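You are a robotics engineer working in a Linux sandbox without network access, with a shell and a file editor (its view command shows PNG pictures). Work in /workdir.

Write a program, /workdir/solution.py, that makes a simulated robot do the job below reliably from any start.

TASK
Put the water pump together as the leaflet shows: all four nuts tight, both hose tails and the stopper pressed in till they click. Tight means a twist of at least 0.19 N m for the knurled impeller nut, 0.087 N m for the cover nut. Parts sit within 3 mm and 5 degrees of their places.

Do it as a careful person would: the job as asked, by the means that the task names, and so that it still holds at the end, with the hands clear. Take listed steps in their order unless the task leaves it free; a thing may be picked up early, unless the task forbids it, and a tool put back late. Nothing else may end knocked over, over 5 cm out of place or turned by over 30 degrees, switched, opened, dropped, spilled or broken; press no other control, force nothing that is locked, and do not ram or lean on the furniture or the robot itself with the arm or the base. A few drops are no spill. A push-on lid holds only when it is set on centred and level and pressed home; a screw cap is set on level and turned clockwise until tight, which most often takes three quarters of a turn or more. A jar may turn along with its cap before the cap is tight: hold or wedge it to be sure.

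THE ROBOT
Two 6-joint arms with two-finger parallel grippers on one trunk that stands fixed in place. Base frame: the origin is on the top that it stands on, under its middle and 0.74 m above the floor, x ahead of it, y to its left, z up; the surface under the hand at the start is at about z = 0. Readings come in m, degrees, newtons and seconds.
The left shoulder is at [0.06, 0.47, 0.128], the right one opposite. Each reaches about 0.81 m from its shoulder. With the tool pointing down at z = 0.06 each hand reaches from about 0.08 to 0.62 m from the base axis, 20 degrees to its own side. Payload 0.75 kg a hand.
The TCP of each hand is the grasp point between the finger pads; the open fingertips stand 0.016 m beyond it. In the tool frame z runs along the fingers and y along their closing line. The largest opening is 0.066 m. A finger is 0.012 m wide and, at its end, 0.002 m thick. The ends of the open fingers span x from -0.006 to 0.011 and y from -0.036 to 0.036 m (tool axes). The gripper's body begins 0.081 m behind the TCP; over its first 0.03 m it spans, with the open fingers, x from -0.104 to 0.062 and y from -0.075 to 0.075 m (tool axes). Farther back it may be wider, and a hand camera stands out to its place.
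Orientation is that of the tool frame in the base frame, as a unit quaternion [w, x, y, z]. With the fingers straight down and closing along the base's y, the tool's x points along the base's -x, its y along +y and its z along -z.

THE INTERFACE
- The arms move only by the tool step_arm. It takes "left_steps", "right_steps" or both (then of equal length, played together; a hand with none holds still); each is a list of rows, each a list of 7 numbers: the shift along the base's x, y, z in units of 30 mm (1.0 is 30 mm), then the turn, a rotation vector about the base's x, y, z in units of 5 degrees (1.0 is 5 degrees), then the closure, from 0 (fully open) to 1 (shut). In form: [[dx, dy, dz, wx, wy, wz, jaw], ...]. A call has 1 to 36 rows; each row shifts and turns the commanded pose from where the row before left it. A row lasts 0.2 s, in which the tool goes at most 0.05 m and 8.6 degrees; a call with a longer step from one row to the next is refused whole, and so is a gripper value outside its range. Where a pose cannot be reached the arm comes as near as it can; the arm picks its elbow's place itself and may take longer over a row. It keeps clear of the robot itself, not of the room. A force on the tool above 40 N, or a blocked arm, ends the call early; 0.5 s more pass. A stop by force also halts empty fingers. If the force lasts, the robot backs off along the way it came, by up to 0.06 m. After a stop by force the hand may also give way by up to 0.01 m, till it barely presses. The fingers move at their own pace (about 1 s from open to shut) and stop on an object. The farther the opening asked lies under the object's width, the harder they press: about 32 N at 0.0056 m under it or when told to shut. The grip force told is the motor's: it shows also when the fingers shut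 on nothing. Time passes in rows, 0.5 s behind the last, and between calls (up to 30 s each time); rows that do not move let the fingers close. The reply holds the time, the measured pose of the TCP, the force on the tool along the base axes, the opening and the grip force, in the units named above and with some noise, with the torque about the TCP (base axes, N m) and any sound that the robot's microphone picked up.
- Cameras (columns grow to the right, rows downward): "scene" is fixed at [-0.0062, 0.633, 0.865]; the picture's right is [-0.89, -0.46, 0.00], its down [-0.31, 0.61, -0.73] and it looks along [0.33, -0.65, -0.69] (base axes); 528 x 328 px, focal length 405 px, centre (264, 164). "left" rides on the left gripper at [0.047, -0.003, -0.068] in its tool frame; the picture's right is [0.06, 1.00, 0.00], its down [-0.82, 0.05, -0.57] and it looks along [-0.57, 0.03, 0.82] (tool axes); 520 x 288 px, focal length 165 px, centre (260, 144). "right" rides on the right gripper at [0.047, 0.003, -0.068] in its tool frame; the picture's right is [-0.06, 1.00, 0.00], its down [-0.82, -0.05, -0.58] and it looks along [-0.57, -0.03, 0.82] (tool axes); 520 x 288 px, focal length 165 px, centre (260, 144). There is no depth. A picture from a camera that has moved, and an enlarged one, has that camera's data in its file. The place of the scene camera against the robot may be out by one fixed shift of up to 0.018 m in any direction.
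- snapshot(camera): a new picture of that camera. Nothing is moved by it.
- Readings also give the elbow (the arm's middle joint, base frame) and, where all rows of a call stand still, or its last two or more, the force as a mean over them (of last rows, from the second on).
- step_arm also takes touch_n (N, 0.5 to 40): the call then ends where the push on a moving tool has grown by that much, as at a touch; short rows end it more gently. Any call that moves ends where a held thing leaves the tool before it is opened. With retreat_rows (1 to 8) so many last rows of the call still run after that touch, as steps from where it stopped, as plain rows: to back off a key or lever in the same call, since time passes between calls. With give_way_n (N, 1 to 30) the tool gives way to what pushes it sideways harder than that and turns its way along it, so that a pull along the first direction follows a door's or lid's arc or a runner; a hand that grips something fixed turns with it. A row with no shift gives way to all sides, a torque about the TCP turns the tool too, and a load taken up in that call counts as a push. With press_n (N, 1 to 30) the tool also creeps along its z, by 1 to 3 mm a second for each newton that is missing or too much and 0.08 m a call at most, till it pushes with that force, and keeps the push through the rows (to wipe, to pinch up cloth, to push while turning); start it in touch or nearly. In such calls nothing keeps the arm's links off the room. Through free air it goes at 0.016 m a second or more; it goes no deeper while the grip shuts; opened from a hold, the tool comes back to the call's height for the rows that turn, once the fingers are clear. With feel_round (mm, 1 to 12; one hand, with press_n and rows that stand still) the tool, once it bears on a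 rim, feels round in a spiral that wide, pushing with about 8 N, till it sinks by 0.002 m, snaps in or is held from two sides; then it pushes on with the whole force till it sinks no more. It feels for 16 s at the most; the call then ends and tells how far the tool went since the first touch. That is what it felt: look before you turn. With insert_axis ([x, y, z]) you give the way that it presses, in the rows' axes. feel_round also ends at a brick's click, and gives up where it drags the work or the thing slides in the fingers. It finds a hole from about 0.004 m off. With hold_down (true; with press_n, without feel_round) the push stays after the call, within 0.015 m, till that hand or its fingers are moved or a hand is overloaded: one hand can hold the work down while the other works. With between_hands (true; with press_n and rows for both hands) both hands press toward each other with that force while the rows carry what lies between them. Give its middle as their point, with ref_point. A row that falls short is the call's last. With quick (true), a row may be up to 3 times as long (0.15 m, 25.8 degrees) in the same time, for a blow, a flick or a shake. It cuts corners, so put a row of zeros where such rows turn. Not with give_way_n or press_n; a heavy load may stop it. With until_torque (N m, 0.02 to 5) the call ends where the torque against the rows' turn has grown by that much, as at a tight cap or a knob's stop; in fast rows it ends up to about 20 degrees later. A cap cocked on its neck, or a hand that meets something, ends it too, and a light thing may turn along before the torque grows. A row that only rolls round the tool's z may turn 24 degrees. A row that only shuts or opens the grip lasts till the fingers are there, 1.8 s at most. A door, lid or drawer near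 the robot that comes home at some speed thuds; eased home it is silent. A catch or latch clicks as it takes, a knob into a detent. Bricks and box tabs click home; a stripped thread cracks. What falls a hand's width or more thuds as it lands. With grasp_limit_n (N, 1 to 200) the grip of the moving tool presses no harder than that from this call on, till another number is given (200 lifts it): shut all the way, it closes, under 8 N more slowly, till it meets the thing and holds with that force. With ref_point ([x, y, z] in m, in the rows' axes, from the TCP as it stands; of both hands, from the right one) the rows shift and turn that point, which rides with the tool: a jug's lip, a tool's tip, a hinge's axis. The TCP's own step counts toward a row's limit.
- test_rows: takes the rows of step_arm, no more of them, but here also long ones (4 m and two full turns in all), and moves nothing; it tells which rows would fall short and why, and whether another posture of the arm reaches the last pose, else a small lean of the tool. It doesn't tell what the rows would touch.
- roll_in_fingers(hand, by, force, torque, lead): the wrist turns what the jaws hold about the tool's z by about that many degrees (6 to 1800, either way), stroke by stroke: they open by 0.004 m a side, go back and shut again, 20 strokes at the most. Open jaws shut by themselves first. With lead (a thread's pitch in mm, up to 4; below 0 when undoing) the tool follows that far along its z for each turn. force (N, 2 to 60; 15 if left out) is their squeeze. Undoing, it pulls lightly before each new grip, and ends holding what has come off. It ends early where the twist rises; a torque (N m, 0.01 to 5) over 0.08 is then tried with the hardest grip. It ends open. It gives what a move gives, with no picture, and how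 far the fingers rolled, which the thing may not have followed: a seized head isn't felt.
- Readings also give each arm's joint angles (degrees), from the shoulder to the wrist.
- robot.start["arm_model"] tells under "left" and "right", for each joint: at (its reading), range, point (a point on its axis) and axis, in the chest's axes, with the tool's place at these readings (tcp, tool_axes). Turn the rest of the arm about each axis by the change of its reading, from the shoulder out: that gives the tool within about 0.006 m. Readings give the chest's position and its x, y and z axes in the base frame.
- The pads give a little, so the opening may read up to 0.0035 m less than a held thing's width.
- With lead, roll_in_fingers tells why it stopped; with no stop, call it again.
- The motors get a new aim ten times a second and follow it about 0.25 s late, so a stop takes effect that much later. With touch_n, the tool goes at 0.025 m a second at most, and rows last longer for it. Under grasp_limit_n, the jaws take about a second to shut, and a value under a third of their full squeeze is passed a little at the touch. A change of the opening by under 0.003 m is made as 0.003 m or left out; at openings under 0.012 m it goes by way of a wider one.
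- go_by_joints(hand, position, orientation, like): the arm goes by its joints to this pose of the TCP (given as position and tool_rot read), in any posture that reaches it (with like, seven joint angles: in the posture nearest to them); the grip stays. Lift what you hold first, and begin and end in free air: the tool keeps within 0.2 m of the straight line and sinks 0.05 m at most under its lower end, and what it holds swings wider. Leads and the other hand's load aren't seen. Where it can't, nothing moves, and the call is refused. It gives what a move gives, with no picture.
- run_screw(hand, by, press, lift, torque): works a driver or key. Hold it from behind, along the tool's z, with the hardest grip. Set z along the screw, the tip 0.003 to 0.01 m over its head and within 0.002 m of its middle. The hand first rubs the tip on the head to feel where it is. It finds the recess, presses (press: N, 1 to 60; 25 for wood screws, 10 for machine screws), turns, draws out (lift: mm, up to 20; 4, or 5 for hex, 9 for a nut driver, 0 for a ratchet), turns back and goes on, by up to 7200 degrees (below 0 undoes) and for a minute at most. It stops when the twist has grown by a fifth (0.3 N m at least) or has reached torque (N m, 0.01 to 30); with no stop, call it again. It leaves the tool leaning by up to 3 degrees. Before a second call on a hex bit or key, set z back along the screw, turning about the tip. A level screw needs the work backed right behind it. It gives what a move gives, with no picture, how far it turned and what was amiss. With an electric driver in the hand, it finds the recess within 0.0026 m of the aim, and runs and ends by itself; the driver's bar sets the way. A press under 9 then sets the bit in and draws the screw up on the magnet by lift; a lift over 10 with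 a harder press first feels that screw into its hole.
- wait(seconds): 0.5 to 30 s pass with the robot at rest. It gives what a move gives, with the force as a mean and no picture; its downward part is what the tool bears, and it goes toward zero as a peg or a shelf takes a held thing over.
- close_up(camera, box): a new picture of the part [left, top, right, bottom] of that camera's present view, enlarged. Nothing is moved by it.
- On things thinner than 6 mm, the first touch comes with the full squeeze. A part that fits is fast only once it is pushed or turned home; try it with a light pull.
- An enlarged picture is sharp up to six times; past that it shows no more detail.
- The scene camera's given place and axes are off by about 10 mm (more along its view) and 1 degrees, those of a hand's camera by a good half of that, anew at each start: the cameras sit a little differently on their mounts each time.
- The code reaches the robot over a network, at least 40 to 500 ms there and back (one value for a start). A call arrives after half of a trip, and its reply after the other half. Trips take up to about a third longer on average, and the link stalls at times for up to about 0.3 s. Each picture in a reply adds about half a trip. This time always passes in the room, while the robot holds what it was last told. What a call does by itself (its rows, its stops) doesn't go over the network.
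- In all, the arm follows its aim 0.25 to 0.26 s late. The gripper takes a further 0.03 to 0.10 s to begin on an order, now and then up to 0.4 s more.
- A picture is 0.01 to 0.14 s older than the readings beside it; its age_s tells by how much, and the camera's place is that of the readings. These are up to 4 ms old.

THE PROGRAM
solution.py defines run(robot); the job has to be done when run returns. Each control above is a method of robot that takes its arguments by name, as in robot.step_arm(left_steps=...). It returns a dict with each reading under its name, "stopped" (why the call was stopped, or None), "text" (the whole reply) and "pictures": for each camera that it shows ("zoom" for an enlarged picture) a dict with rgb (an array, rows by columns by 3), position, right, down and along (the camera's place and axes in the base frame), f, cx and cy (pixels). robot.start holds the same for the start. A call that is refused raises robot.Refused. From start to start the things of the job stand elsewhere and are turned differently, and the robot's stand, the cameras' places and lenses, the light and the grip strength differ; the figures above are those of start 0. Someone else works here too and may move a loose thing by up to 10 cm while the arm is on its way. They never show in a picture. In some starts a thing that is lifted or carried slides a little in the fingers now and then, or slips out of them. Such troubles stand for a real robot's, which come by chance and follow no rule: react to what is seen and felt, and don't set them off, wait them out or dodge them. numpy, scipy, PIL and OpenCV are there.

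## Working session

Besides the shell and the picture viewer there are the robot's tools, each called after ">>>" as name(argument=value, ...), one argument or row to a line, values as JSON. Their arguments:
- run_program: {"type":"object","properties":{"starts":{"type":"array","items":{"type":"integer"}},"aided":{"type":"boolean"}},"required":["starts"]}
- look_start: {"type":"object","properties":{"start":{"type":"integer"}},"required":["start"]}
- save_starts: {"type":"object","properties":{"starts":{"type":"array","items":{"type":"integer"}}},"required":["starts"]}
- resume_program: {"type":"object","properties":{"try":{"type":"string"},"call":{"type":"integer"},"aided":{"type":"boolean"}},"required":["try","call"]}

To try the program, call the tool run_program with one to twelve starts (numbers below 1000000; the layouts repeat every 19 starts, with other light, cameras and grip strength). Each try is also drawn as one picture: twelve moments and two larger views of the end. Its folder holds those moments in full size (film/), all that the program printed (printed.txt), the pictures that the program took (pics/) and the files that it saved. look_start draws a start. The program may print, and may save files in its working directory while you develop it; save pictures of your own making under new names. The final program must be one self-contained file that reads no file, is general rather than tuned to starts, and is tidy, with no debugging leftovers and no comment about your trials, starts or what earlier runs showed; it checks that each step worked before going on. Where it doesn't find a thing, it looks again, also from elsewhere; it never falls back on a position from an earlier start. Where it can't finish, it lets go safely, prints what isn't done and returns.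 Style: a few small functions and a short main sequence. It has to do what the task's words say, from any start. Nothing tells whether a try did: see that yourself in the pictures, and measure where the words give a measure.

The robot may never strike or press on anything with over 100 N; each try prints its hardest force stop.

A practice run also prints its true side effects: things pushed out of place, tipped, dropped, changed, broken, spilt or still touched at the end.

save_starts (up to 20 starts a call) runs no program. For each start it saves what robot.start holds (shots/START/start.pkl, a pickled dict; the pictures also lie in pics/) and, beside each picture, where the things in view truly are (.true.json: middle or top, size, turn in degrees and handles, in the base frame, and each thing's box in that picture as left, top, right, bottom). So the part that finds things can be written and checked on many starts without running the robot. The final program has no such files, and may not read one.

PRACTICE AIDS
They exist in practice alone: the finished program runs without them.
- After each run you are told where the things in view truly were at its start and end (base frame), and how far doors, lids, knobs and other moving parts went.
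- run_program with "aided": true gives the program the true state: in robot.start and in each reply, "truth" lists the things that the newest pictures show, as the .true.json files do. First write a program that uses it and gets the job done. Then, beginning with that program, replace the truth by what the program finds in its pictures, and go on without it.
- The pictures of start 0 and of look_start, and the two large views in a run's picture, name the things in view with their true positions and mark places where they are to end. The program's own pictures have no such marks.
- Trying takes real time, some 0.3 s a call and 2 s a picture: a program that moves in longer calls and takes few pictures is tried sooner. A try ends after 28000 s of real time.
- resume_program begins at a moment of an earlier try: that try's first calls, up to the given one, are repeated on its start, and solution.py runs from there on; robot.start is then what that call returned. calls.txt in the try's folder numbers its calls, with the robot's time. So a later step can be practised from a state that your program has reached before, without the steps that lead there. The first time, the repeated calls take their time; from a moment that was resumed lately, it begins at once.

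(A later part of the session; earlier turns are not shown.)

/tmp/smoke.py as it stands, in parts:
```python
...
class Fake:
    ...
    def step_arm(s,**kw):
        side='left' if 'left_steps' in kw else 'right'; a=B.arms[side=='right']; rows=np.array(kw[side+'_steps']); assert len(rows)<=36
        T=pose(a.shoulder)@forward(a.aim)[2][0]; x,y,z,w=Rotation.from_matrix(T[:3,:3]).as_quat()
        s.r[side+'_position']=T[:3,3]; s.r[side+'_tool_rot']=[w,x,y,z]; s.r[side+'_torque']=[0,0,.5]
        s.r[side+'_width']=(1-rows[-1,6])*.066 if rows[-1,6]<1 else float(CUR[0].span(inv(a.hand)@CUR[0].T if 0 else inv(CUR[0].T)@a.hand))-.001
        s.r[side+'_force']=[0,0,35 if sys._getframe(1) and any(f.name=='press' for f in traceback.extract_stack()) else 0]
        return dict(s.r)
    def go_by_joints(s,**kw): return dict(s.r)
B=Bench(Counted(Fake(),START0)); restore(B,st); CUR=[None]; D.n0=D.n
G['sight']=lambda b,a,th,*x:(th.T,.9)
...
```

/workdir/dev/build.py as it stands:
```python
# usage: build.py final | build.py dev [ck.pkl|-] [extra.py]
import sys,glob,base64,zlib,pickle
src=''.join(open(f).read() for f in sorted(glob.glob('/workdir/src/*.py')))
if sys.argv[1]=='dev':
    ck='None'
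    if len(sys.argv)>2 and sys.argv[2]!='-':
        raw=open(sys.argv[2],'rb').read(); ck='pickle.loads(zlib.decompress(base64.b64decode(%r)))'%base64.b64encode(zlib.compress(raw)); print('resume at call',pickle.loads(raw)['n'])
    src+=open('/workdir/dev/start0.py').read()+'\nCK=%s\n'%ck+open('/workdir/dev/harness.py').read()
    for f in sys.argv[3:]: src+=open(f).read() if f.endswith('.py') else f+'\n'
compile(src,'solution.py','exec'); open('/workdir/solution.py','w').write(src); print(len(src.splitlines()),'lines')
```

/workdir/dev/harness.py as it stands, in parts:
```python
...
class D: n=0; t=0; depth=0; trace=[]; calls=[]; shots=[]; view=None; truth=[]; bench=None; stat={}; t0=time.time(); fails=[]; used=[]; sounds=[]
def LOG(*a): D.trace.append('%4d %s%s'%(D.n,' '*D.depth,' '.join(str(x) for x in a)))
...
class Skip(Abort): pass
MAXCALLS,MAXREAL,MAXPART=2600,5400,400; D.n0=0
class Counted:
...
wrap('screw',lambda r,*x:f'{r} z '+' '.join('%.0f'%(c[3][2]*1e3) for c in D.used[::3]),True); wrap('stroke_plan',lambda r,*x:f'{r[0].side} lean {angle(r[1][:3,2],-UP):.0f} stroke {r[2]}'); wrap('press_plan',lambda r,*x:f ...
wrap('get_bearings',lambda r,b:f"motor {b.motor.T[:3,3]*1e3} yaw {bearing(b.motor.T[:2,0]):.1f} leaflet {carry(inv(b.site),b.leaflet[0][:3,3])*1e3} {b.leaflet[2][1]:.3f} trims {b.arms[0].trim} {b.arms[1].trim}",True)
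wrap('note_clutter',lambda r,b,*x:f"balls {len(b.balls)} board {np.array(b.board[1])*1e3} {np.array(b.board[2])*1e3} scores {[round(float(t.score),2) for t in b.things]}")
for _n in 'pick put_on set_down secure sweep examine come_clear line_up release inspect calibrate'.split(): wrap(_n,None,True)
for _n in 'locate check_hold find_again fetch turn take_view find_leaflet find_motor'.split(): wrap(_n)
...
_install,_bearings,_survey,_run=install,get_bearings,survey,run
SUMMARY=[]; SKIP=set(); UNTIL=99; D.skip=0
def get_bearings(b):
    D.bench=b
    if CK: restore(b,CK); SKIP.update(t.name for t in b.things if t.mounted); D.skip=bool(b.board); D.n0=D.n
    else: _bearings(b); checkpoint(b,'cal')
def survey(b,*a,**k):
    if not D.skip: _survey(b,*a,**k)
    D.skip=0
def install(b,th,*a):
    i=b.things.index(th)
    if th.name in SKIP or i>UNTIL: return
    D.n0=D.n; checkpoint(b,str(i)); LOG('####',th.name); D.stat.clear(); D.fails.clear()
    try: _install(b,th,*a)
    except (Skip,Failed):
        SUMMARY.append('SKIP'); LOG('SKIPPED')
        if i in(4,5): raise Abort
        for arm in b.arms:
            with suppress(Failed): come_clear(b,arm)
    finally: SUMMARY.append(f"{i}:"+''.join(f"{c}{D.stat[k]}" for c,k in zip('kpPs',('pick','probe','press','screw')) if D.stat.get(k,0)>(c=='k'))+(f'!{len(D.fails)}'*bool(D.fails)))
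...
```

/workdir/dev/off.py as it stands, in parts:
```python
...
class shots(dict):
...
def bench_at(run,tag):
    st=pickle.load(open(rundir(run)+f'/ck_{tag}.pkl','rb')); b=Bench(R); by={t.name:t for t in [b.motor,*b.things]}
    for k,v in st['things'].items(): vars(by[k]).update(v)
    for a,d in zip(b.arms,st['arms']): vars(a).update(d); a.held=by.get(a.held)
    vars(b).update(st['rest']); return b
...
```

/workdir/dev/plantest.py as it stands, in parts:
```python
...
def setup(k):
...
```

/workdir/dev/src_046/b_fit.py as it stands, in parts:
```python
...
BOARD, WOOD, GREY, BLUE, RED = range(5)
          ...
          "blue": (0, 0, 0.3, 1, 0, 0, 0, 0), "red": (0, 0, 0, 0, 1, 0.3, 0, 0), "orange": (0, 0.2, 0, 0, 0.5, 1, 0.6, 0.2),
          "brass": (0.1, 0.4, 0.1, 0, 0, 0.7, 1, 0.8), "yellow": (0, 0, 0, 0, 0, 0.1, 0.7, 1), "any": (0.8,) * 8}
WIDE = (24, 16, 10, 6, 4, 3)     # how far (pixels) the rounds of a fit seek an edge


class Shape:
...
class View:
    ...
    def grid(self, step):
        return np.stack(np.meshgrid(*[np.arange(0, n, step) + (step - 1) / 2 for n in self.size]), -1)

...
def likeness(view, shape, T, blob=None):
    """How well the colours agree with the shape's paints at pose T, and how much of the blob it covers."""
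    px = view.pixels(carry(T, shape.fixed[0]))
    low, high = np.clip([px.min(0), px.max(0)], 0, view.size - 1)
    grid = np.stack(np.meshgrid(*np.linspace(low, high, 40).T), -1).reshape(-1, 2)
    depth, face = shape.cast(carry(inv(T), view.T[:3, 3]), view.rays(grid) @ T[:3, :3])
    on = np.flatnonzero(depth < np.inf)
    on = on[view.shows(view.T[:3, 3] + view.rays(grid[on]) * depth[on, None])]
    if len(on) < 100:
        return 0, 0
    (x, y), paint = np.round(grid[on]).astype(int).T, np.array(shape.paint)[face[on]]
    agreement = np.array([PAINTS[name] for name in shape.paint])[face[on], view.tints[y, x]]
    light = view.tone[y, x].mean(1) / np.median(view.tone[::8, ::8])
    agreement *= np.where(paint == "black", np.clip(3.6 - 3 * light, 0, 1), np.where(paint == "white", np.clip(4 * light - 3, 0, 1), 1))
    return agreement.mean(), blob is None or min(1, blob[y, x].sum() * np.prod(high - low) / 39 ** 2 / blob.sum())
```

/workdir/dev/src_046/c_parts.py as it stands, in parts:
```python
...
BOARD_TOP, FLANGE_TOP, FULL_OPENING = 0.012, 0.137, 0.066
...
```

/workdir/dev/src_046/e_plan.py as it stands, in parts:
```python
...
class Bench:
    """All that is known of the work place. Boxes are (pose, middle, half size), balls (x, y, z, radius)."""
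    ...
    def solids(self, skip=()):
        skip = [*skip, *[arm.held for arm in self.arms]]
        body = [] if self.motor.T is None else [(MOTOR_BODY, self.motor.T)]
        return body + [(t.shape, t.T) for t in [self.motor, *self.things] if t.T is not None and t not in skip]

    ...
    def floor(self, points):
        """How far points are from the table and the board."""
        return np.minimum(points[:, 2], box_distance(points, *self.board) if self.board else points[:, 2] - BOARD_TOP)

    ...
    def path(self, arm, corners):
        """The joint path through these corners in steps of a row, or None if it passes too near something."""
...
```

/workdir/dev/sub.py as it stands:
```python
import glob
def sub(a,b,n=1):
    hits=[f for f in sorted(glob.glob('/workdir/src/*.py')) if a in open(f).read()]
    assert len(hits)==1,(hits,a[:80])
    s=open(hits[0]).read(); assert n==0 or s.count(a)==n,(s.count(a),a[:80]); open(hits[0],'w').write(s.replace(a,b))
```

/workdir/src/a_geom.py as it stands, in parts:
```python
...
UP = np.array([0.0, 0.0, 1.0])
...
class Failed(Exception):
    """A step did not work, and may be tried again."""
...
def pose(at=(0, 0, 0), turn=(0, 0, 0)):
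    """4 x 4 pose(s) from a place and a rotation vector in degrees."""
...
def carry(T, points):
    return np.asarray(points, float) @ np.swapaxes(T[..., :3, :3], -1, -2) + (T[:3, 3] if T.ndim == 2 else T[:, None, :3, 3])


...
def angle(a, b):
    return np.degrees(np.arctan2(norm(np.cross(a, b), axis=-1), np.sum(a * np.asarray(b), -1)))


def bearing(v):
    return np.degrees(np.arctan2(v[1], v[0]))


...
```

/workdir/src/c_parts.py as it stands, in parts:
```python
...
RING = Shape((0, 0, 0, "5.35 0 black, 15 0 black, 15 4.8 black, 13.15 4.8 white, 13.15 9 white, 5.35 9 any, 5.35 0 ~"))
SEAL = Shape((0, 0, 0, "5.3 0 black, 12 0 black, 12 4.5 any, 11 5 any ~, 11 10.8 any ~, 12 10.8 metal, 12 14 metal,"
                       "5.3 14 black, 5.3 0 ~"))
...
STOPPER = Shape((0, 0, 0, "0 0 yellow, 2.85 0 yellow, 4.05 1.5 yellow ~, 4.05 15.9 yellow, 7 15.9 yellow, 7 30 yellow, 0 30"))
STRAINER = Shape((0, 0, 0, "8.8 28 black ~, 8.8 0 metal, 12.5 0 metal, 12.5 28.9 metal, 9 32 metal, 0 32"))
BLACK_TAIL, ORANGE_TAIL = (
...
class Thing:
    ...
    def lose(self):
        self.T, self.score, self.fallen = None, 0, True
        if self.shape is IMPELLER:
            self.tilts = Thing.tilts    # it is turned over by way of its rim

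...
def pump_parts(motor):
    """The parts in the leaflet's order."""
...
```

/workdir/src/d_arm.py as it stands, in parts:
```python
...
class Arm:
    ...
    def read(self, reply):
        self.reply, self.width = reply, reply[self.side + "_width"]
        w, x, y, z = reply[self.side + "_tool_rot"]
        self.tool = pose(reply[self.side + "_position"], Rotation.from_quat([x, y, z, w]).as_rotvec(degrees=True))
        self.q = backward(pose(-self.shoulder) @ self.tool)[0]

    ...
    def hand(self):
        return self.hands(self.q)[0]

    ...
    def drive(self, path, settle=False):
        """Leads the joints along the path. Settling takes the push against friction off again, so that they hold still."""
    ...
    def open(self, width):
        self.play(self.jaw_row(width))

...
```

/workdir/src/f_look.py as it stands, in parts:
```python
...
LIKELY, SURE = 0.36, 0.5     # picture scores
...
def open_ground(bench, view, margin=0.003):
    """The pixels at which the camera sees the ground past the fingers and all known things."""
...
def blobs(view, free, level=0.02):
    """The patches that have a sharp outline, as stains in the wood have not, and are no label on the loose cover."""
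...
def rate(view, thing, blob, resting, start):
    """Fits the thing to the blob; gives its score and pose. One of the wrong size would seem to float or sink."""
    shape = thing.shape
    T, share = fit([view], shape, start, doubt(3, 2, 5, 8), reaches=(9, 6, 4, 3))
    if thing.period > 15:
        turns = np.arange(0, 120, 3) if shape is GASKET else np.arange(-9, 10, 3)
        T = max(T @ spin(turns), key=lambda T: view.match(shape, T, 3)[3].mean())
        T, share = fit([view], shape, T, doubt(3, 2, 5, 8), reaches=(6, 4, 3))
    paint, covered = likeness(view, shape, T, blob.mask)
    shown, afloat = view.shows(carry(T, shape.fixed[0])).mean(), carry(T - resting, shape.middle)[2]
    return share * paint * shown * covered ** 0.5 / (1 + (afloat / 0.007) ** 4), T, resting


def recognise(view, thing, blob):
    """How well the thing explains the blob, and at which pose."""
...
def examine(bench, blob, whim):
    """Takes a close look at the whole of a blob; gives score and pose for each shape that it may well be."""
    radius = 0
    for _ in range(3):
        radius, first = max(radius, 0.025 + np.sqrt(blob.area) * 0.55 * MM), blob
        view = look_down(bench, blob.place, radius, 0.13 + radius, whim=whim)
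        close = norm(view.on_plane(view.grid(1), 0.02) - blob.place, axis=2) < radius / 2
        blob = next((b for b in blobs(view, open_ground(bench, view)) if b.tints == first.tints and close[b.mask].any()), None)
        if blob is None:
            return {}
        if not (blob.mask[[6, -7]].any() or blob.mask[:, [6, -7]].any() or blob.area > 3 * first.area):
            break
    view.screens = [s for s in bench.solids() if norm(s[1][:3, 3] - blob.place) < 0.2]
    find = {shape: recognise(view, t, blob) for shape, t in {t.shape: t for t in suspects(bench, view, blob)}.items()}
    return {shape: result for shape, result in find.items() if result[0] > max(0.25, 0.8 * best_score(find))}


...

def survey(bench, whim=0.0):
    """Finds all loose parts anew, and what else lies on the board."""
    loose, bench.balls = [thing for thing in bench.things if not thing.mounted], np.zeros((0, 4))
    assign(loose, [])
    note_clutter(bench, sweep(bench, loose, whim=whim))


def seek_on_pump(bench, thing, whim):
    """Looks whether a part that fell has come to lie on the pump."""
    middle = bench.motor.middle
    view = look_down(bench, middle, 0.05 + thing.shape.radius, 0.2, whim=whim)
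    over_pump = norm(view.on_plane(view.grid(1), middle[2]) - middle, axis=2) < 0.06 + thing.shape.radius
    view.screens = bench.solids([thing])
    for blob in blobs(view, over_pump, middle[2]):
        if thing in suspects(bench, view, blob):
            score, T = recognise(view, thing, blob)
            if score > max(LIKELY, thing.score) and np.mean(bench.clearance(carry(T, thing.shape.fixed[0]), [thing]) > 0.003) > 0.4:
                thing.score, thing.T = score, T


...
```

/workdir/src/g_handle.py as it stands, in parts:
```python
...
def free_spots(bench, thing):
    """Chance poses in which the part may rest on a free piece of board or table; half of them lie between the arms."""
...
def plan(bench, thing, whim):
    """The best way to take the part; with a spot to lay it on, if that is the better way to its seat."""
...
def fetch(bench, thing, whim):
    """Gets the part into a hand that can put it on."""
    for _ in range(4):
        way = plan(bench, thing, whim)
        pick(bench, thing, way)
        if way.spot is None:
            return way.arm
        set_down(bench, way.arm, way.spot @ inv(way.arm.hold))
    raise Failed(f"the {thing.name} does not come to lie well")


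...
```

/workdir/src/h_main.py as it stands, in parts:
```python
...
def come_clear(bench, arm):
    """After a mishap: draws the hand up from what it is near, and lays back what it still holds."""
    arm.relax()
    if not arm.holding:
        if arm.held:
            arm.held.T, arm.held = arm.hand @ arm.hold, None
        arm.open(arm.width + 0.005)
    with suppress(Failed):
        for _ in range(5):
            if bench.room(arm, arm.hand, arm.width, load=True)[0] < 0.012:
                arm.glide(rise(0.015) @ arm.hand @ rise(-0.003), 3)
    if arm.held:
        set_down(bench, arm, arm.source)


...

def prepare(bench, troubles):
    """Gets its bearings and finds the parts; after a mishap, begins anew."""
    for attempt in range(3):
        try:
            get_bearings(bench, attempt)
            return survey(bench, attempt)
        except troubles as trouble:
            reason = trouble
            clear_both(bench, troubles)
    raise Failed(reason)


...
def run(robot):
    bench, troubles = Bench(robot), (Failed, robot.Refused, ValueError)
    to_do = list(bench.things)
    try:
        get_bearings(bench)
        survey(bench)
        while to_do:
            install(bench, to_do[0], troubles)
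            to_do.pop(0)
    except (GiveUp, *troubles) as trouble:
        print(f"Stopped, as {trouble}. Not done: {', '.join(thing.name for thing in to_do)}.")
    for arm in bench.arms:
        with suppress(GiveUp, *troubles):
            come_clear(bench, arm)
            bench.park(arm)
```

```bash
cd /workdir; cat > /tmp/e.py <<'E'
exec(open('dev/sub.py').read())
sub('''"brass": (0.1, 0.4, 0.1, 0, 0, 0.7, 1, 0.8), "yellow": (0, 0, 0, 0, 0, 0.1, 0.7, 1), "any": (0.8,) * 8}
''','''"brass": (0.1, 0.4, 0.1, 0, 0, 0.7, 1, 0.8), "yellow": (0, 0, 0, 0, 0, 0.1, 0.7, 1),
          "pale": (0.6, 0.6, 1, 0.2, 0, 0, 0, 0), "any": (0.8,) * 8}
LIGHTNESS = {"black": (0, 0.9), "pale": (0.87, 9), "white": (1, 9)}     # against the picture as a whole
''')
sub('''    (x, y), paint = np.round(grid[on]).astype(int).T, np.array(shape.paint)[face[on]]
''','''    x, y = np.round(grid[on]).astype(int).T
''')
sub('''    agreement *= np.where(paint == "black", np.clip(3.6 - 3 * light, 0, 1), np.where(paint == "white", np.clip(4 * light - 3, 0, 1), 1))
''','''    least, most = np.array([LIGHTNESS.get(name, (0, 9)) for name in shape.paint])[face[on]].T
    agreement *= np.clip(1 + 4 * np.minimum(light - least, most - light), 0, 1)
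''')
sub('12 10.8 metal, 12 14 metal,','12 10.8 metal, 12 14 pale,')
sub('"8.8 28 black ~, 8.8 0 metal, 12.5 0 metal, 12.5 28.9 metal, 9 32 metal, 0 32"','"0 28 black, 8.8 28 black ~, 8.8 0 metal, 12.5 0 metal, 12.5 28.9 metal, 9 32 pale, 0 32"')
sub('''    return share * paint * shown * covered ** 0.5 / (1 + (afloat / 0.007) ** 4), T, resting''',
'''    overturned = np.abs(angle(T[:3, 2], UP) - thing.tilts).min() > 55
    return share * paint * shown * covered ** 0.5 * 0.85 ** overturned / (1 + (afloat / 0.007) ** 4), T, resting''')
sub('''    radius = 0
    for _ in range(3):''','''    radius, slant = 0, 30 * any(thing.fallen and not thing.mounted for thing in bench.things)
    for _ in range(3):''')
sub('radius, 0.13 + radius, whim=whim)','radius, 0.13 + radius, whim=whim, slant=slant)')
sub('''    for _ in range(4):
        way = plan''','''    for _ in range(5):
        way = plan''')
sub('''        get_bearings(bench)
        survey(bench)
''','''        prepare(bench, troubles)
''')
sub('def survey(bench, whim=0.0):','def survey(bench, whim):')
s=open('dev/harness.py').read()
s=s.replace("lambda r,b:f\"motor","lambda r,b,*x:f\"motor").replace("def get_bearings(b):","def get_bearings(b,*a):").replace("_bearings(b);","_bearings(b,*a); D.n0=D.n;").replace("release inspect calibrate","release inspect calibrate seek_on_pump")
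s=s.replace("""    except (Skip,Failed):
        SUMMARY.append('SKIP'); LOG('SKIPPED')
        if i in(4,5): raise Abort
""","""    except (Skip,Failed,GiveUp):
        SUMMARY.append('SKIP'); LOG('SKIPPED')
        if i in(4,5) or b.bumps>5: raise Abort
        if i<3: SKIP.update(t.name for t in b.things[:4])
        if i==10: SKIP.add('strainer')
        th.fallen=False
""").replace("MAXCALLS,MAXREAL,MAXPART=2600,5400,400","MAXCALLS,MAXREAL,MAXPART=3000,8400,400")
open('dev/harness.py','w').write(s)
E
python3 /tmp/e.py; cat > dev/drop.py <<'E'
# lets parts fall on purpose, to try the recovery
DROP={}; D.rng=None
_travel=Bench.travel
def travel_(b,arm,q):
    th=arm.held
    if th is None or not DROP.get(th.name): return _travel(b,arm,q)
    DROP[th.name]-=1; drive=arm.drive
    def cut(path,*a):
        k=int(np.clip(len(path)*D.rng.uniform(0.25,1.12),1,len(path))); drive(path[:k]); arm.open(arm.width+0.012)
        LOG('DROP',th.name,arm.hand[:3,3]*1e3); SUMMARY.append('D'); raise Failed('dropped')
    arm.drive=cut
    try: _travel(b,arm,q)
    finally: del arm.drive
Bench.travel=travel_
_run2=run
def run(robot):
    D.rng=np.random.default_rng(int(robot.start['pictures']['scene']['rgb'].sum()))
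    if D.rng.random()<SHARE: DROP.update({t.name:int(D.rng.random()<EACH) for t in pump_parts(None)})
    _run2(robot)
E
python3 dev/build.py dev - dev/drop.py "SHARE,EACH=0.45,0.4"; export OMP_NUM_THREADS=1; sed -i 's/^B=Bench(Counted(Fake(),START0)); restore(B,st)/B=Bench(Counted(Fake(),START0)); restore(B,st)/' /tmp/smoke.py; cp /tmp/smoke.py dev/smoke.py; time python3 dev/smoke.py 39 2>&1 | tail -12 | cut -c1-200; cat > /tmp/x.py <<'E'
exec(open('/workdir/dev/off.py').read())
b=bench_at('70','5'); S=shots('70'); c=b.things[5]; c.lose()
for n in (276,278,280,288,290,299,301):
    v=S[n]; t0=time.time(); sc=v.screens; v.screens=[]
    bl=[x for x in blobs(v,open_ground(b,v)) if x.tints==[BLUE]][0]; v.screens=[s for s in b.solids() if norm(s[1][:3,3]-bl.place)<.2]
    s,T=recognise(v,c,bl); print(n,round(s,2),carry(T,c.shape.middle)*1e3,angle(T[:3,2],UP).round(),bearing(T[:2,0]).round(),round(time.time()-t0),[(t['centre'],t['tilt'],t['yaw']) for t in v.rec['truth'] if t['name']=='pump cover'])
E
python3 /tmp/x.py
```

```text
1833 lines
1288   !! check_hold Failed('the orange hose tail is not in the fingers')
1295   press_plan orange hose tail left lean 16
1336   press_plan orange hose tail left lean 16
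1377   press_plan orange hose tail left lean 16
1418   press_plan orange hose tail left lean 16
1459   press_plan orange hose tail left lean 16
1498  !! secure Failed('the orange hose tail does not go home')
1505   press_plan orange hose tail left lean 16
1546   press_plan orange hose tail left lean 16
1587   press_plan orange hose tail left lean 16
1628   press_plan orange hose tail left lean 16
1669   press_plan orange hose tail left lean 16
276 0.68 [208.51 137.15  62.87] 18.0 -178.0 5 [([0.211, 0.136, 0.062], 19, 89.0)]
278 0.72 [208.73 137.37  63.09] 18.0 -178.0 5 [([0.211, 0.136, 0.062], 19, 89.0)]
280 0.71 [208.52 137.15  62.32] 18.0 -178.0 5 [([0.211, 0.136, 0.062], 19, 89.0)]
288 0.66 [208.7  136.88  62.84] 18.0 -178.0 5 [([0.211, 0.136, 0.062], 19, 89.0)]
290 0.69 [208.86 137.37  62.99] 18.0 -178.0 5 [([0.211, 0.136, 0.062], 19, 89.0)]
299 0.71 [208.53 137.29  62.64] 18.0 -178.0 5 [([0.211, 0.136, 0.062], 19, 89.0)]
301 0.62 [208.75 137.65  62.47] 18.0 -178.0 3 [([0.211, 0.136, 0.062], 19, 89.0)]
real	0m27.307s
user	0m27.121s
sys	0m0.161s
```

```bash
cd /workdir; export OMP_NUM_THREADS=1; sed -i 's/\[0,0,35 if/[0,0,39 if/' dev/smoke.py; python3 dev/smoke.py 39 2>&1 | head -1 | cut -c1-250; python3 -m pyflakes --version 2>&1 | head -1; cat > /tmp/x.py <<'E'
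exec(open('dev/plantest.py').read().split("def job")[0])
def job(k):
    b=setup(k); s='%2d '%k
    for i,tilt in ((0,180),(1,180),(2,180),(4,0),(12,180),(10,180)):
        th=b.things[i]; t0=time.time()
        if th.T is None: continue
        m=th.middle; th.lose(); T=pose(turn=[0,tilt,0])@pose(-th.shape.middle)
        if i==4: m=carry(list(free_spots(b,th))[1],th.shape.middle)
        th.T=pose([m[0],m[1],(BOARD_TOP if b.floor(np.array([[m[0],m[1],.012]]))[0]<.001 else 0)-carry(T,th.shape.fixed[0])[:,2].min()])@T
        try:
            for leg in range(5):
                a,ap,g,op,spot=plan(b,th,0); s+=f"{'E'*int(abs(g[2,1])>.7)}{a.side[0]}{angle((th.T@g)[:3,2],-UP):.0f}/{angle(((th.place if spot is None else spot)@g)[:3,2],-UP):.0f}"
                if spot is None: break
                th.T=spot; s+='>(%d)'%angle(spot[:3,2],UP)
        except Failed as e: s+='FAIL'
        s+=f'({time.time()-t0:.0f}s) | '
    print(s,flush=True)
from multiprocessing import Pool
Pool(2).map(job,[0,1,2,3],1)
E
python3 /tmp/x.py; cat > /tmp/x2.py <<'E'
exec(open('/workdir/dev/off.py').read())
b=bench_at('61','9'); S=shots('61')
for th in b.things[6],b.things[9],b.things[10],b.things[12],b.things[3]:
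  th.lose()
  for n in (487,493,567,584):
    v=S[min(k for k in S if k>=n)]; look_down=lambda *a,**k:v
    t0=time.time(); seek_on_pump(b,th,0); print(th.name,n,round(th.score,2),round(time.time()-t0),end='; ')
E
python3 /tmp/x2.py
```

```text
['0:p1', '1:p1P1', '2:p1', '3:p1s1', '4:p1', '5:k2p1', '6:p1s1', '7:s1!1', '8:s1!1', '9:k2p1P1', '10:p1P1', '11:P1!1', '12:p1']
python3.13: No module named pyflakes
 1 l45/45>(89)l47/45>(0)l0/0(27s) | l45/45>(89)l21/15>(89)l60/30(43s) | l45/45>(89)l60/30(16s) | l0/0(0s) | l45/47>(89)r30/60(32s) | r45/45>(89)r45/45(8s) | 
 0 l45/45>(89)r60/30(21s) | l45/45>(89)l0/0>(89)l30/30>(89)r60/30(84s) | l45/45>(89)r60/30(21s) | r0/0(0s) | r45/45>(89)r45/45(28s) | r45/45>(89)r45/45(13s) | 
 2 r45/45>(89)r45/45>(0)r0/0(27s) | r45/45>(89)l45/45>(0)r0/0(31s) | l45/45>(89)r60/30(18s) | r0/0(0s) | l45/45>(89)r45/35(29s) | r45/45>(89)r45/35(7s) | 
 3 r45/47>(89)r60/30(19s) | l45/45>(89)l60/30(19s) | l45/45>(89)l60/30(19s) | r0/0>(0)l0/0(4s) | l45/45>(89)r45/45(31s) | r60/30>(89)r45/45(12s) | 
cover nut 1 487 0 6; cover nut 1 493 0 13; cover nut 1 567 0 13; cover nut 1 584 0 0; stopper 487 0 0; stopper 493 0 0; stopper 567 0 0; stopper 584 0 0; black hose tail 487 0 3; black hose tail 493 0 11; black hose tail 567 0 17; black hose tail 584 0 3; strainer 487 0 2; strainer 493 0 5; strainer 567 0.39 7; strainer 584 0.39 0; impeller nut 487 0 3; impeller nut 493 0 5; impeller nut 567 0 6; impeller nut 584 0 0; 
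```

```bash
cd /workdir; python3 - <<'E'
exec(open('dev/sub.py').read())
sub('if score > max(LIKELY, thing.score) and','if score > max((LIKELY + SURE) / 2, thing.score) and')
E
python3 dev/build.py dev - dev/drop.py "SHARE,EACH=0.4,0.4"
```

```text
1833 lines
```

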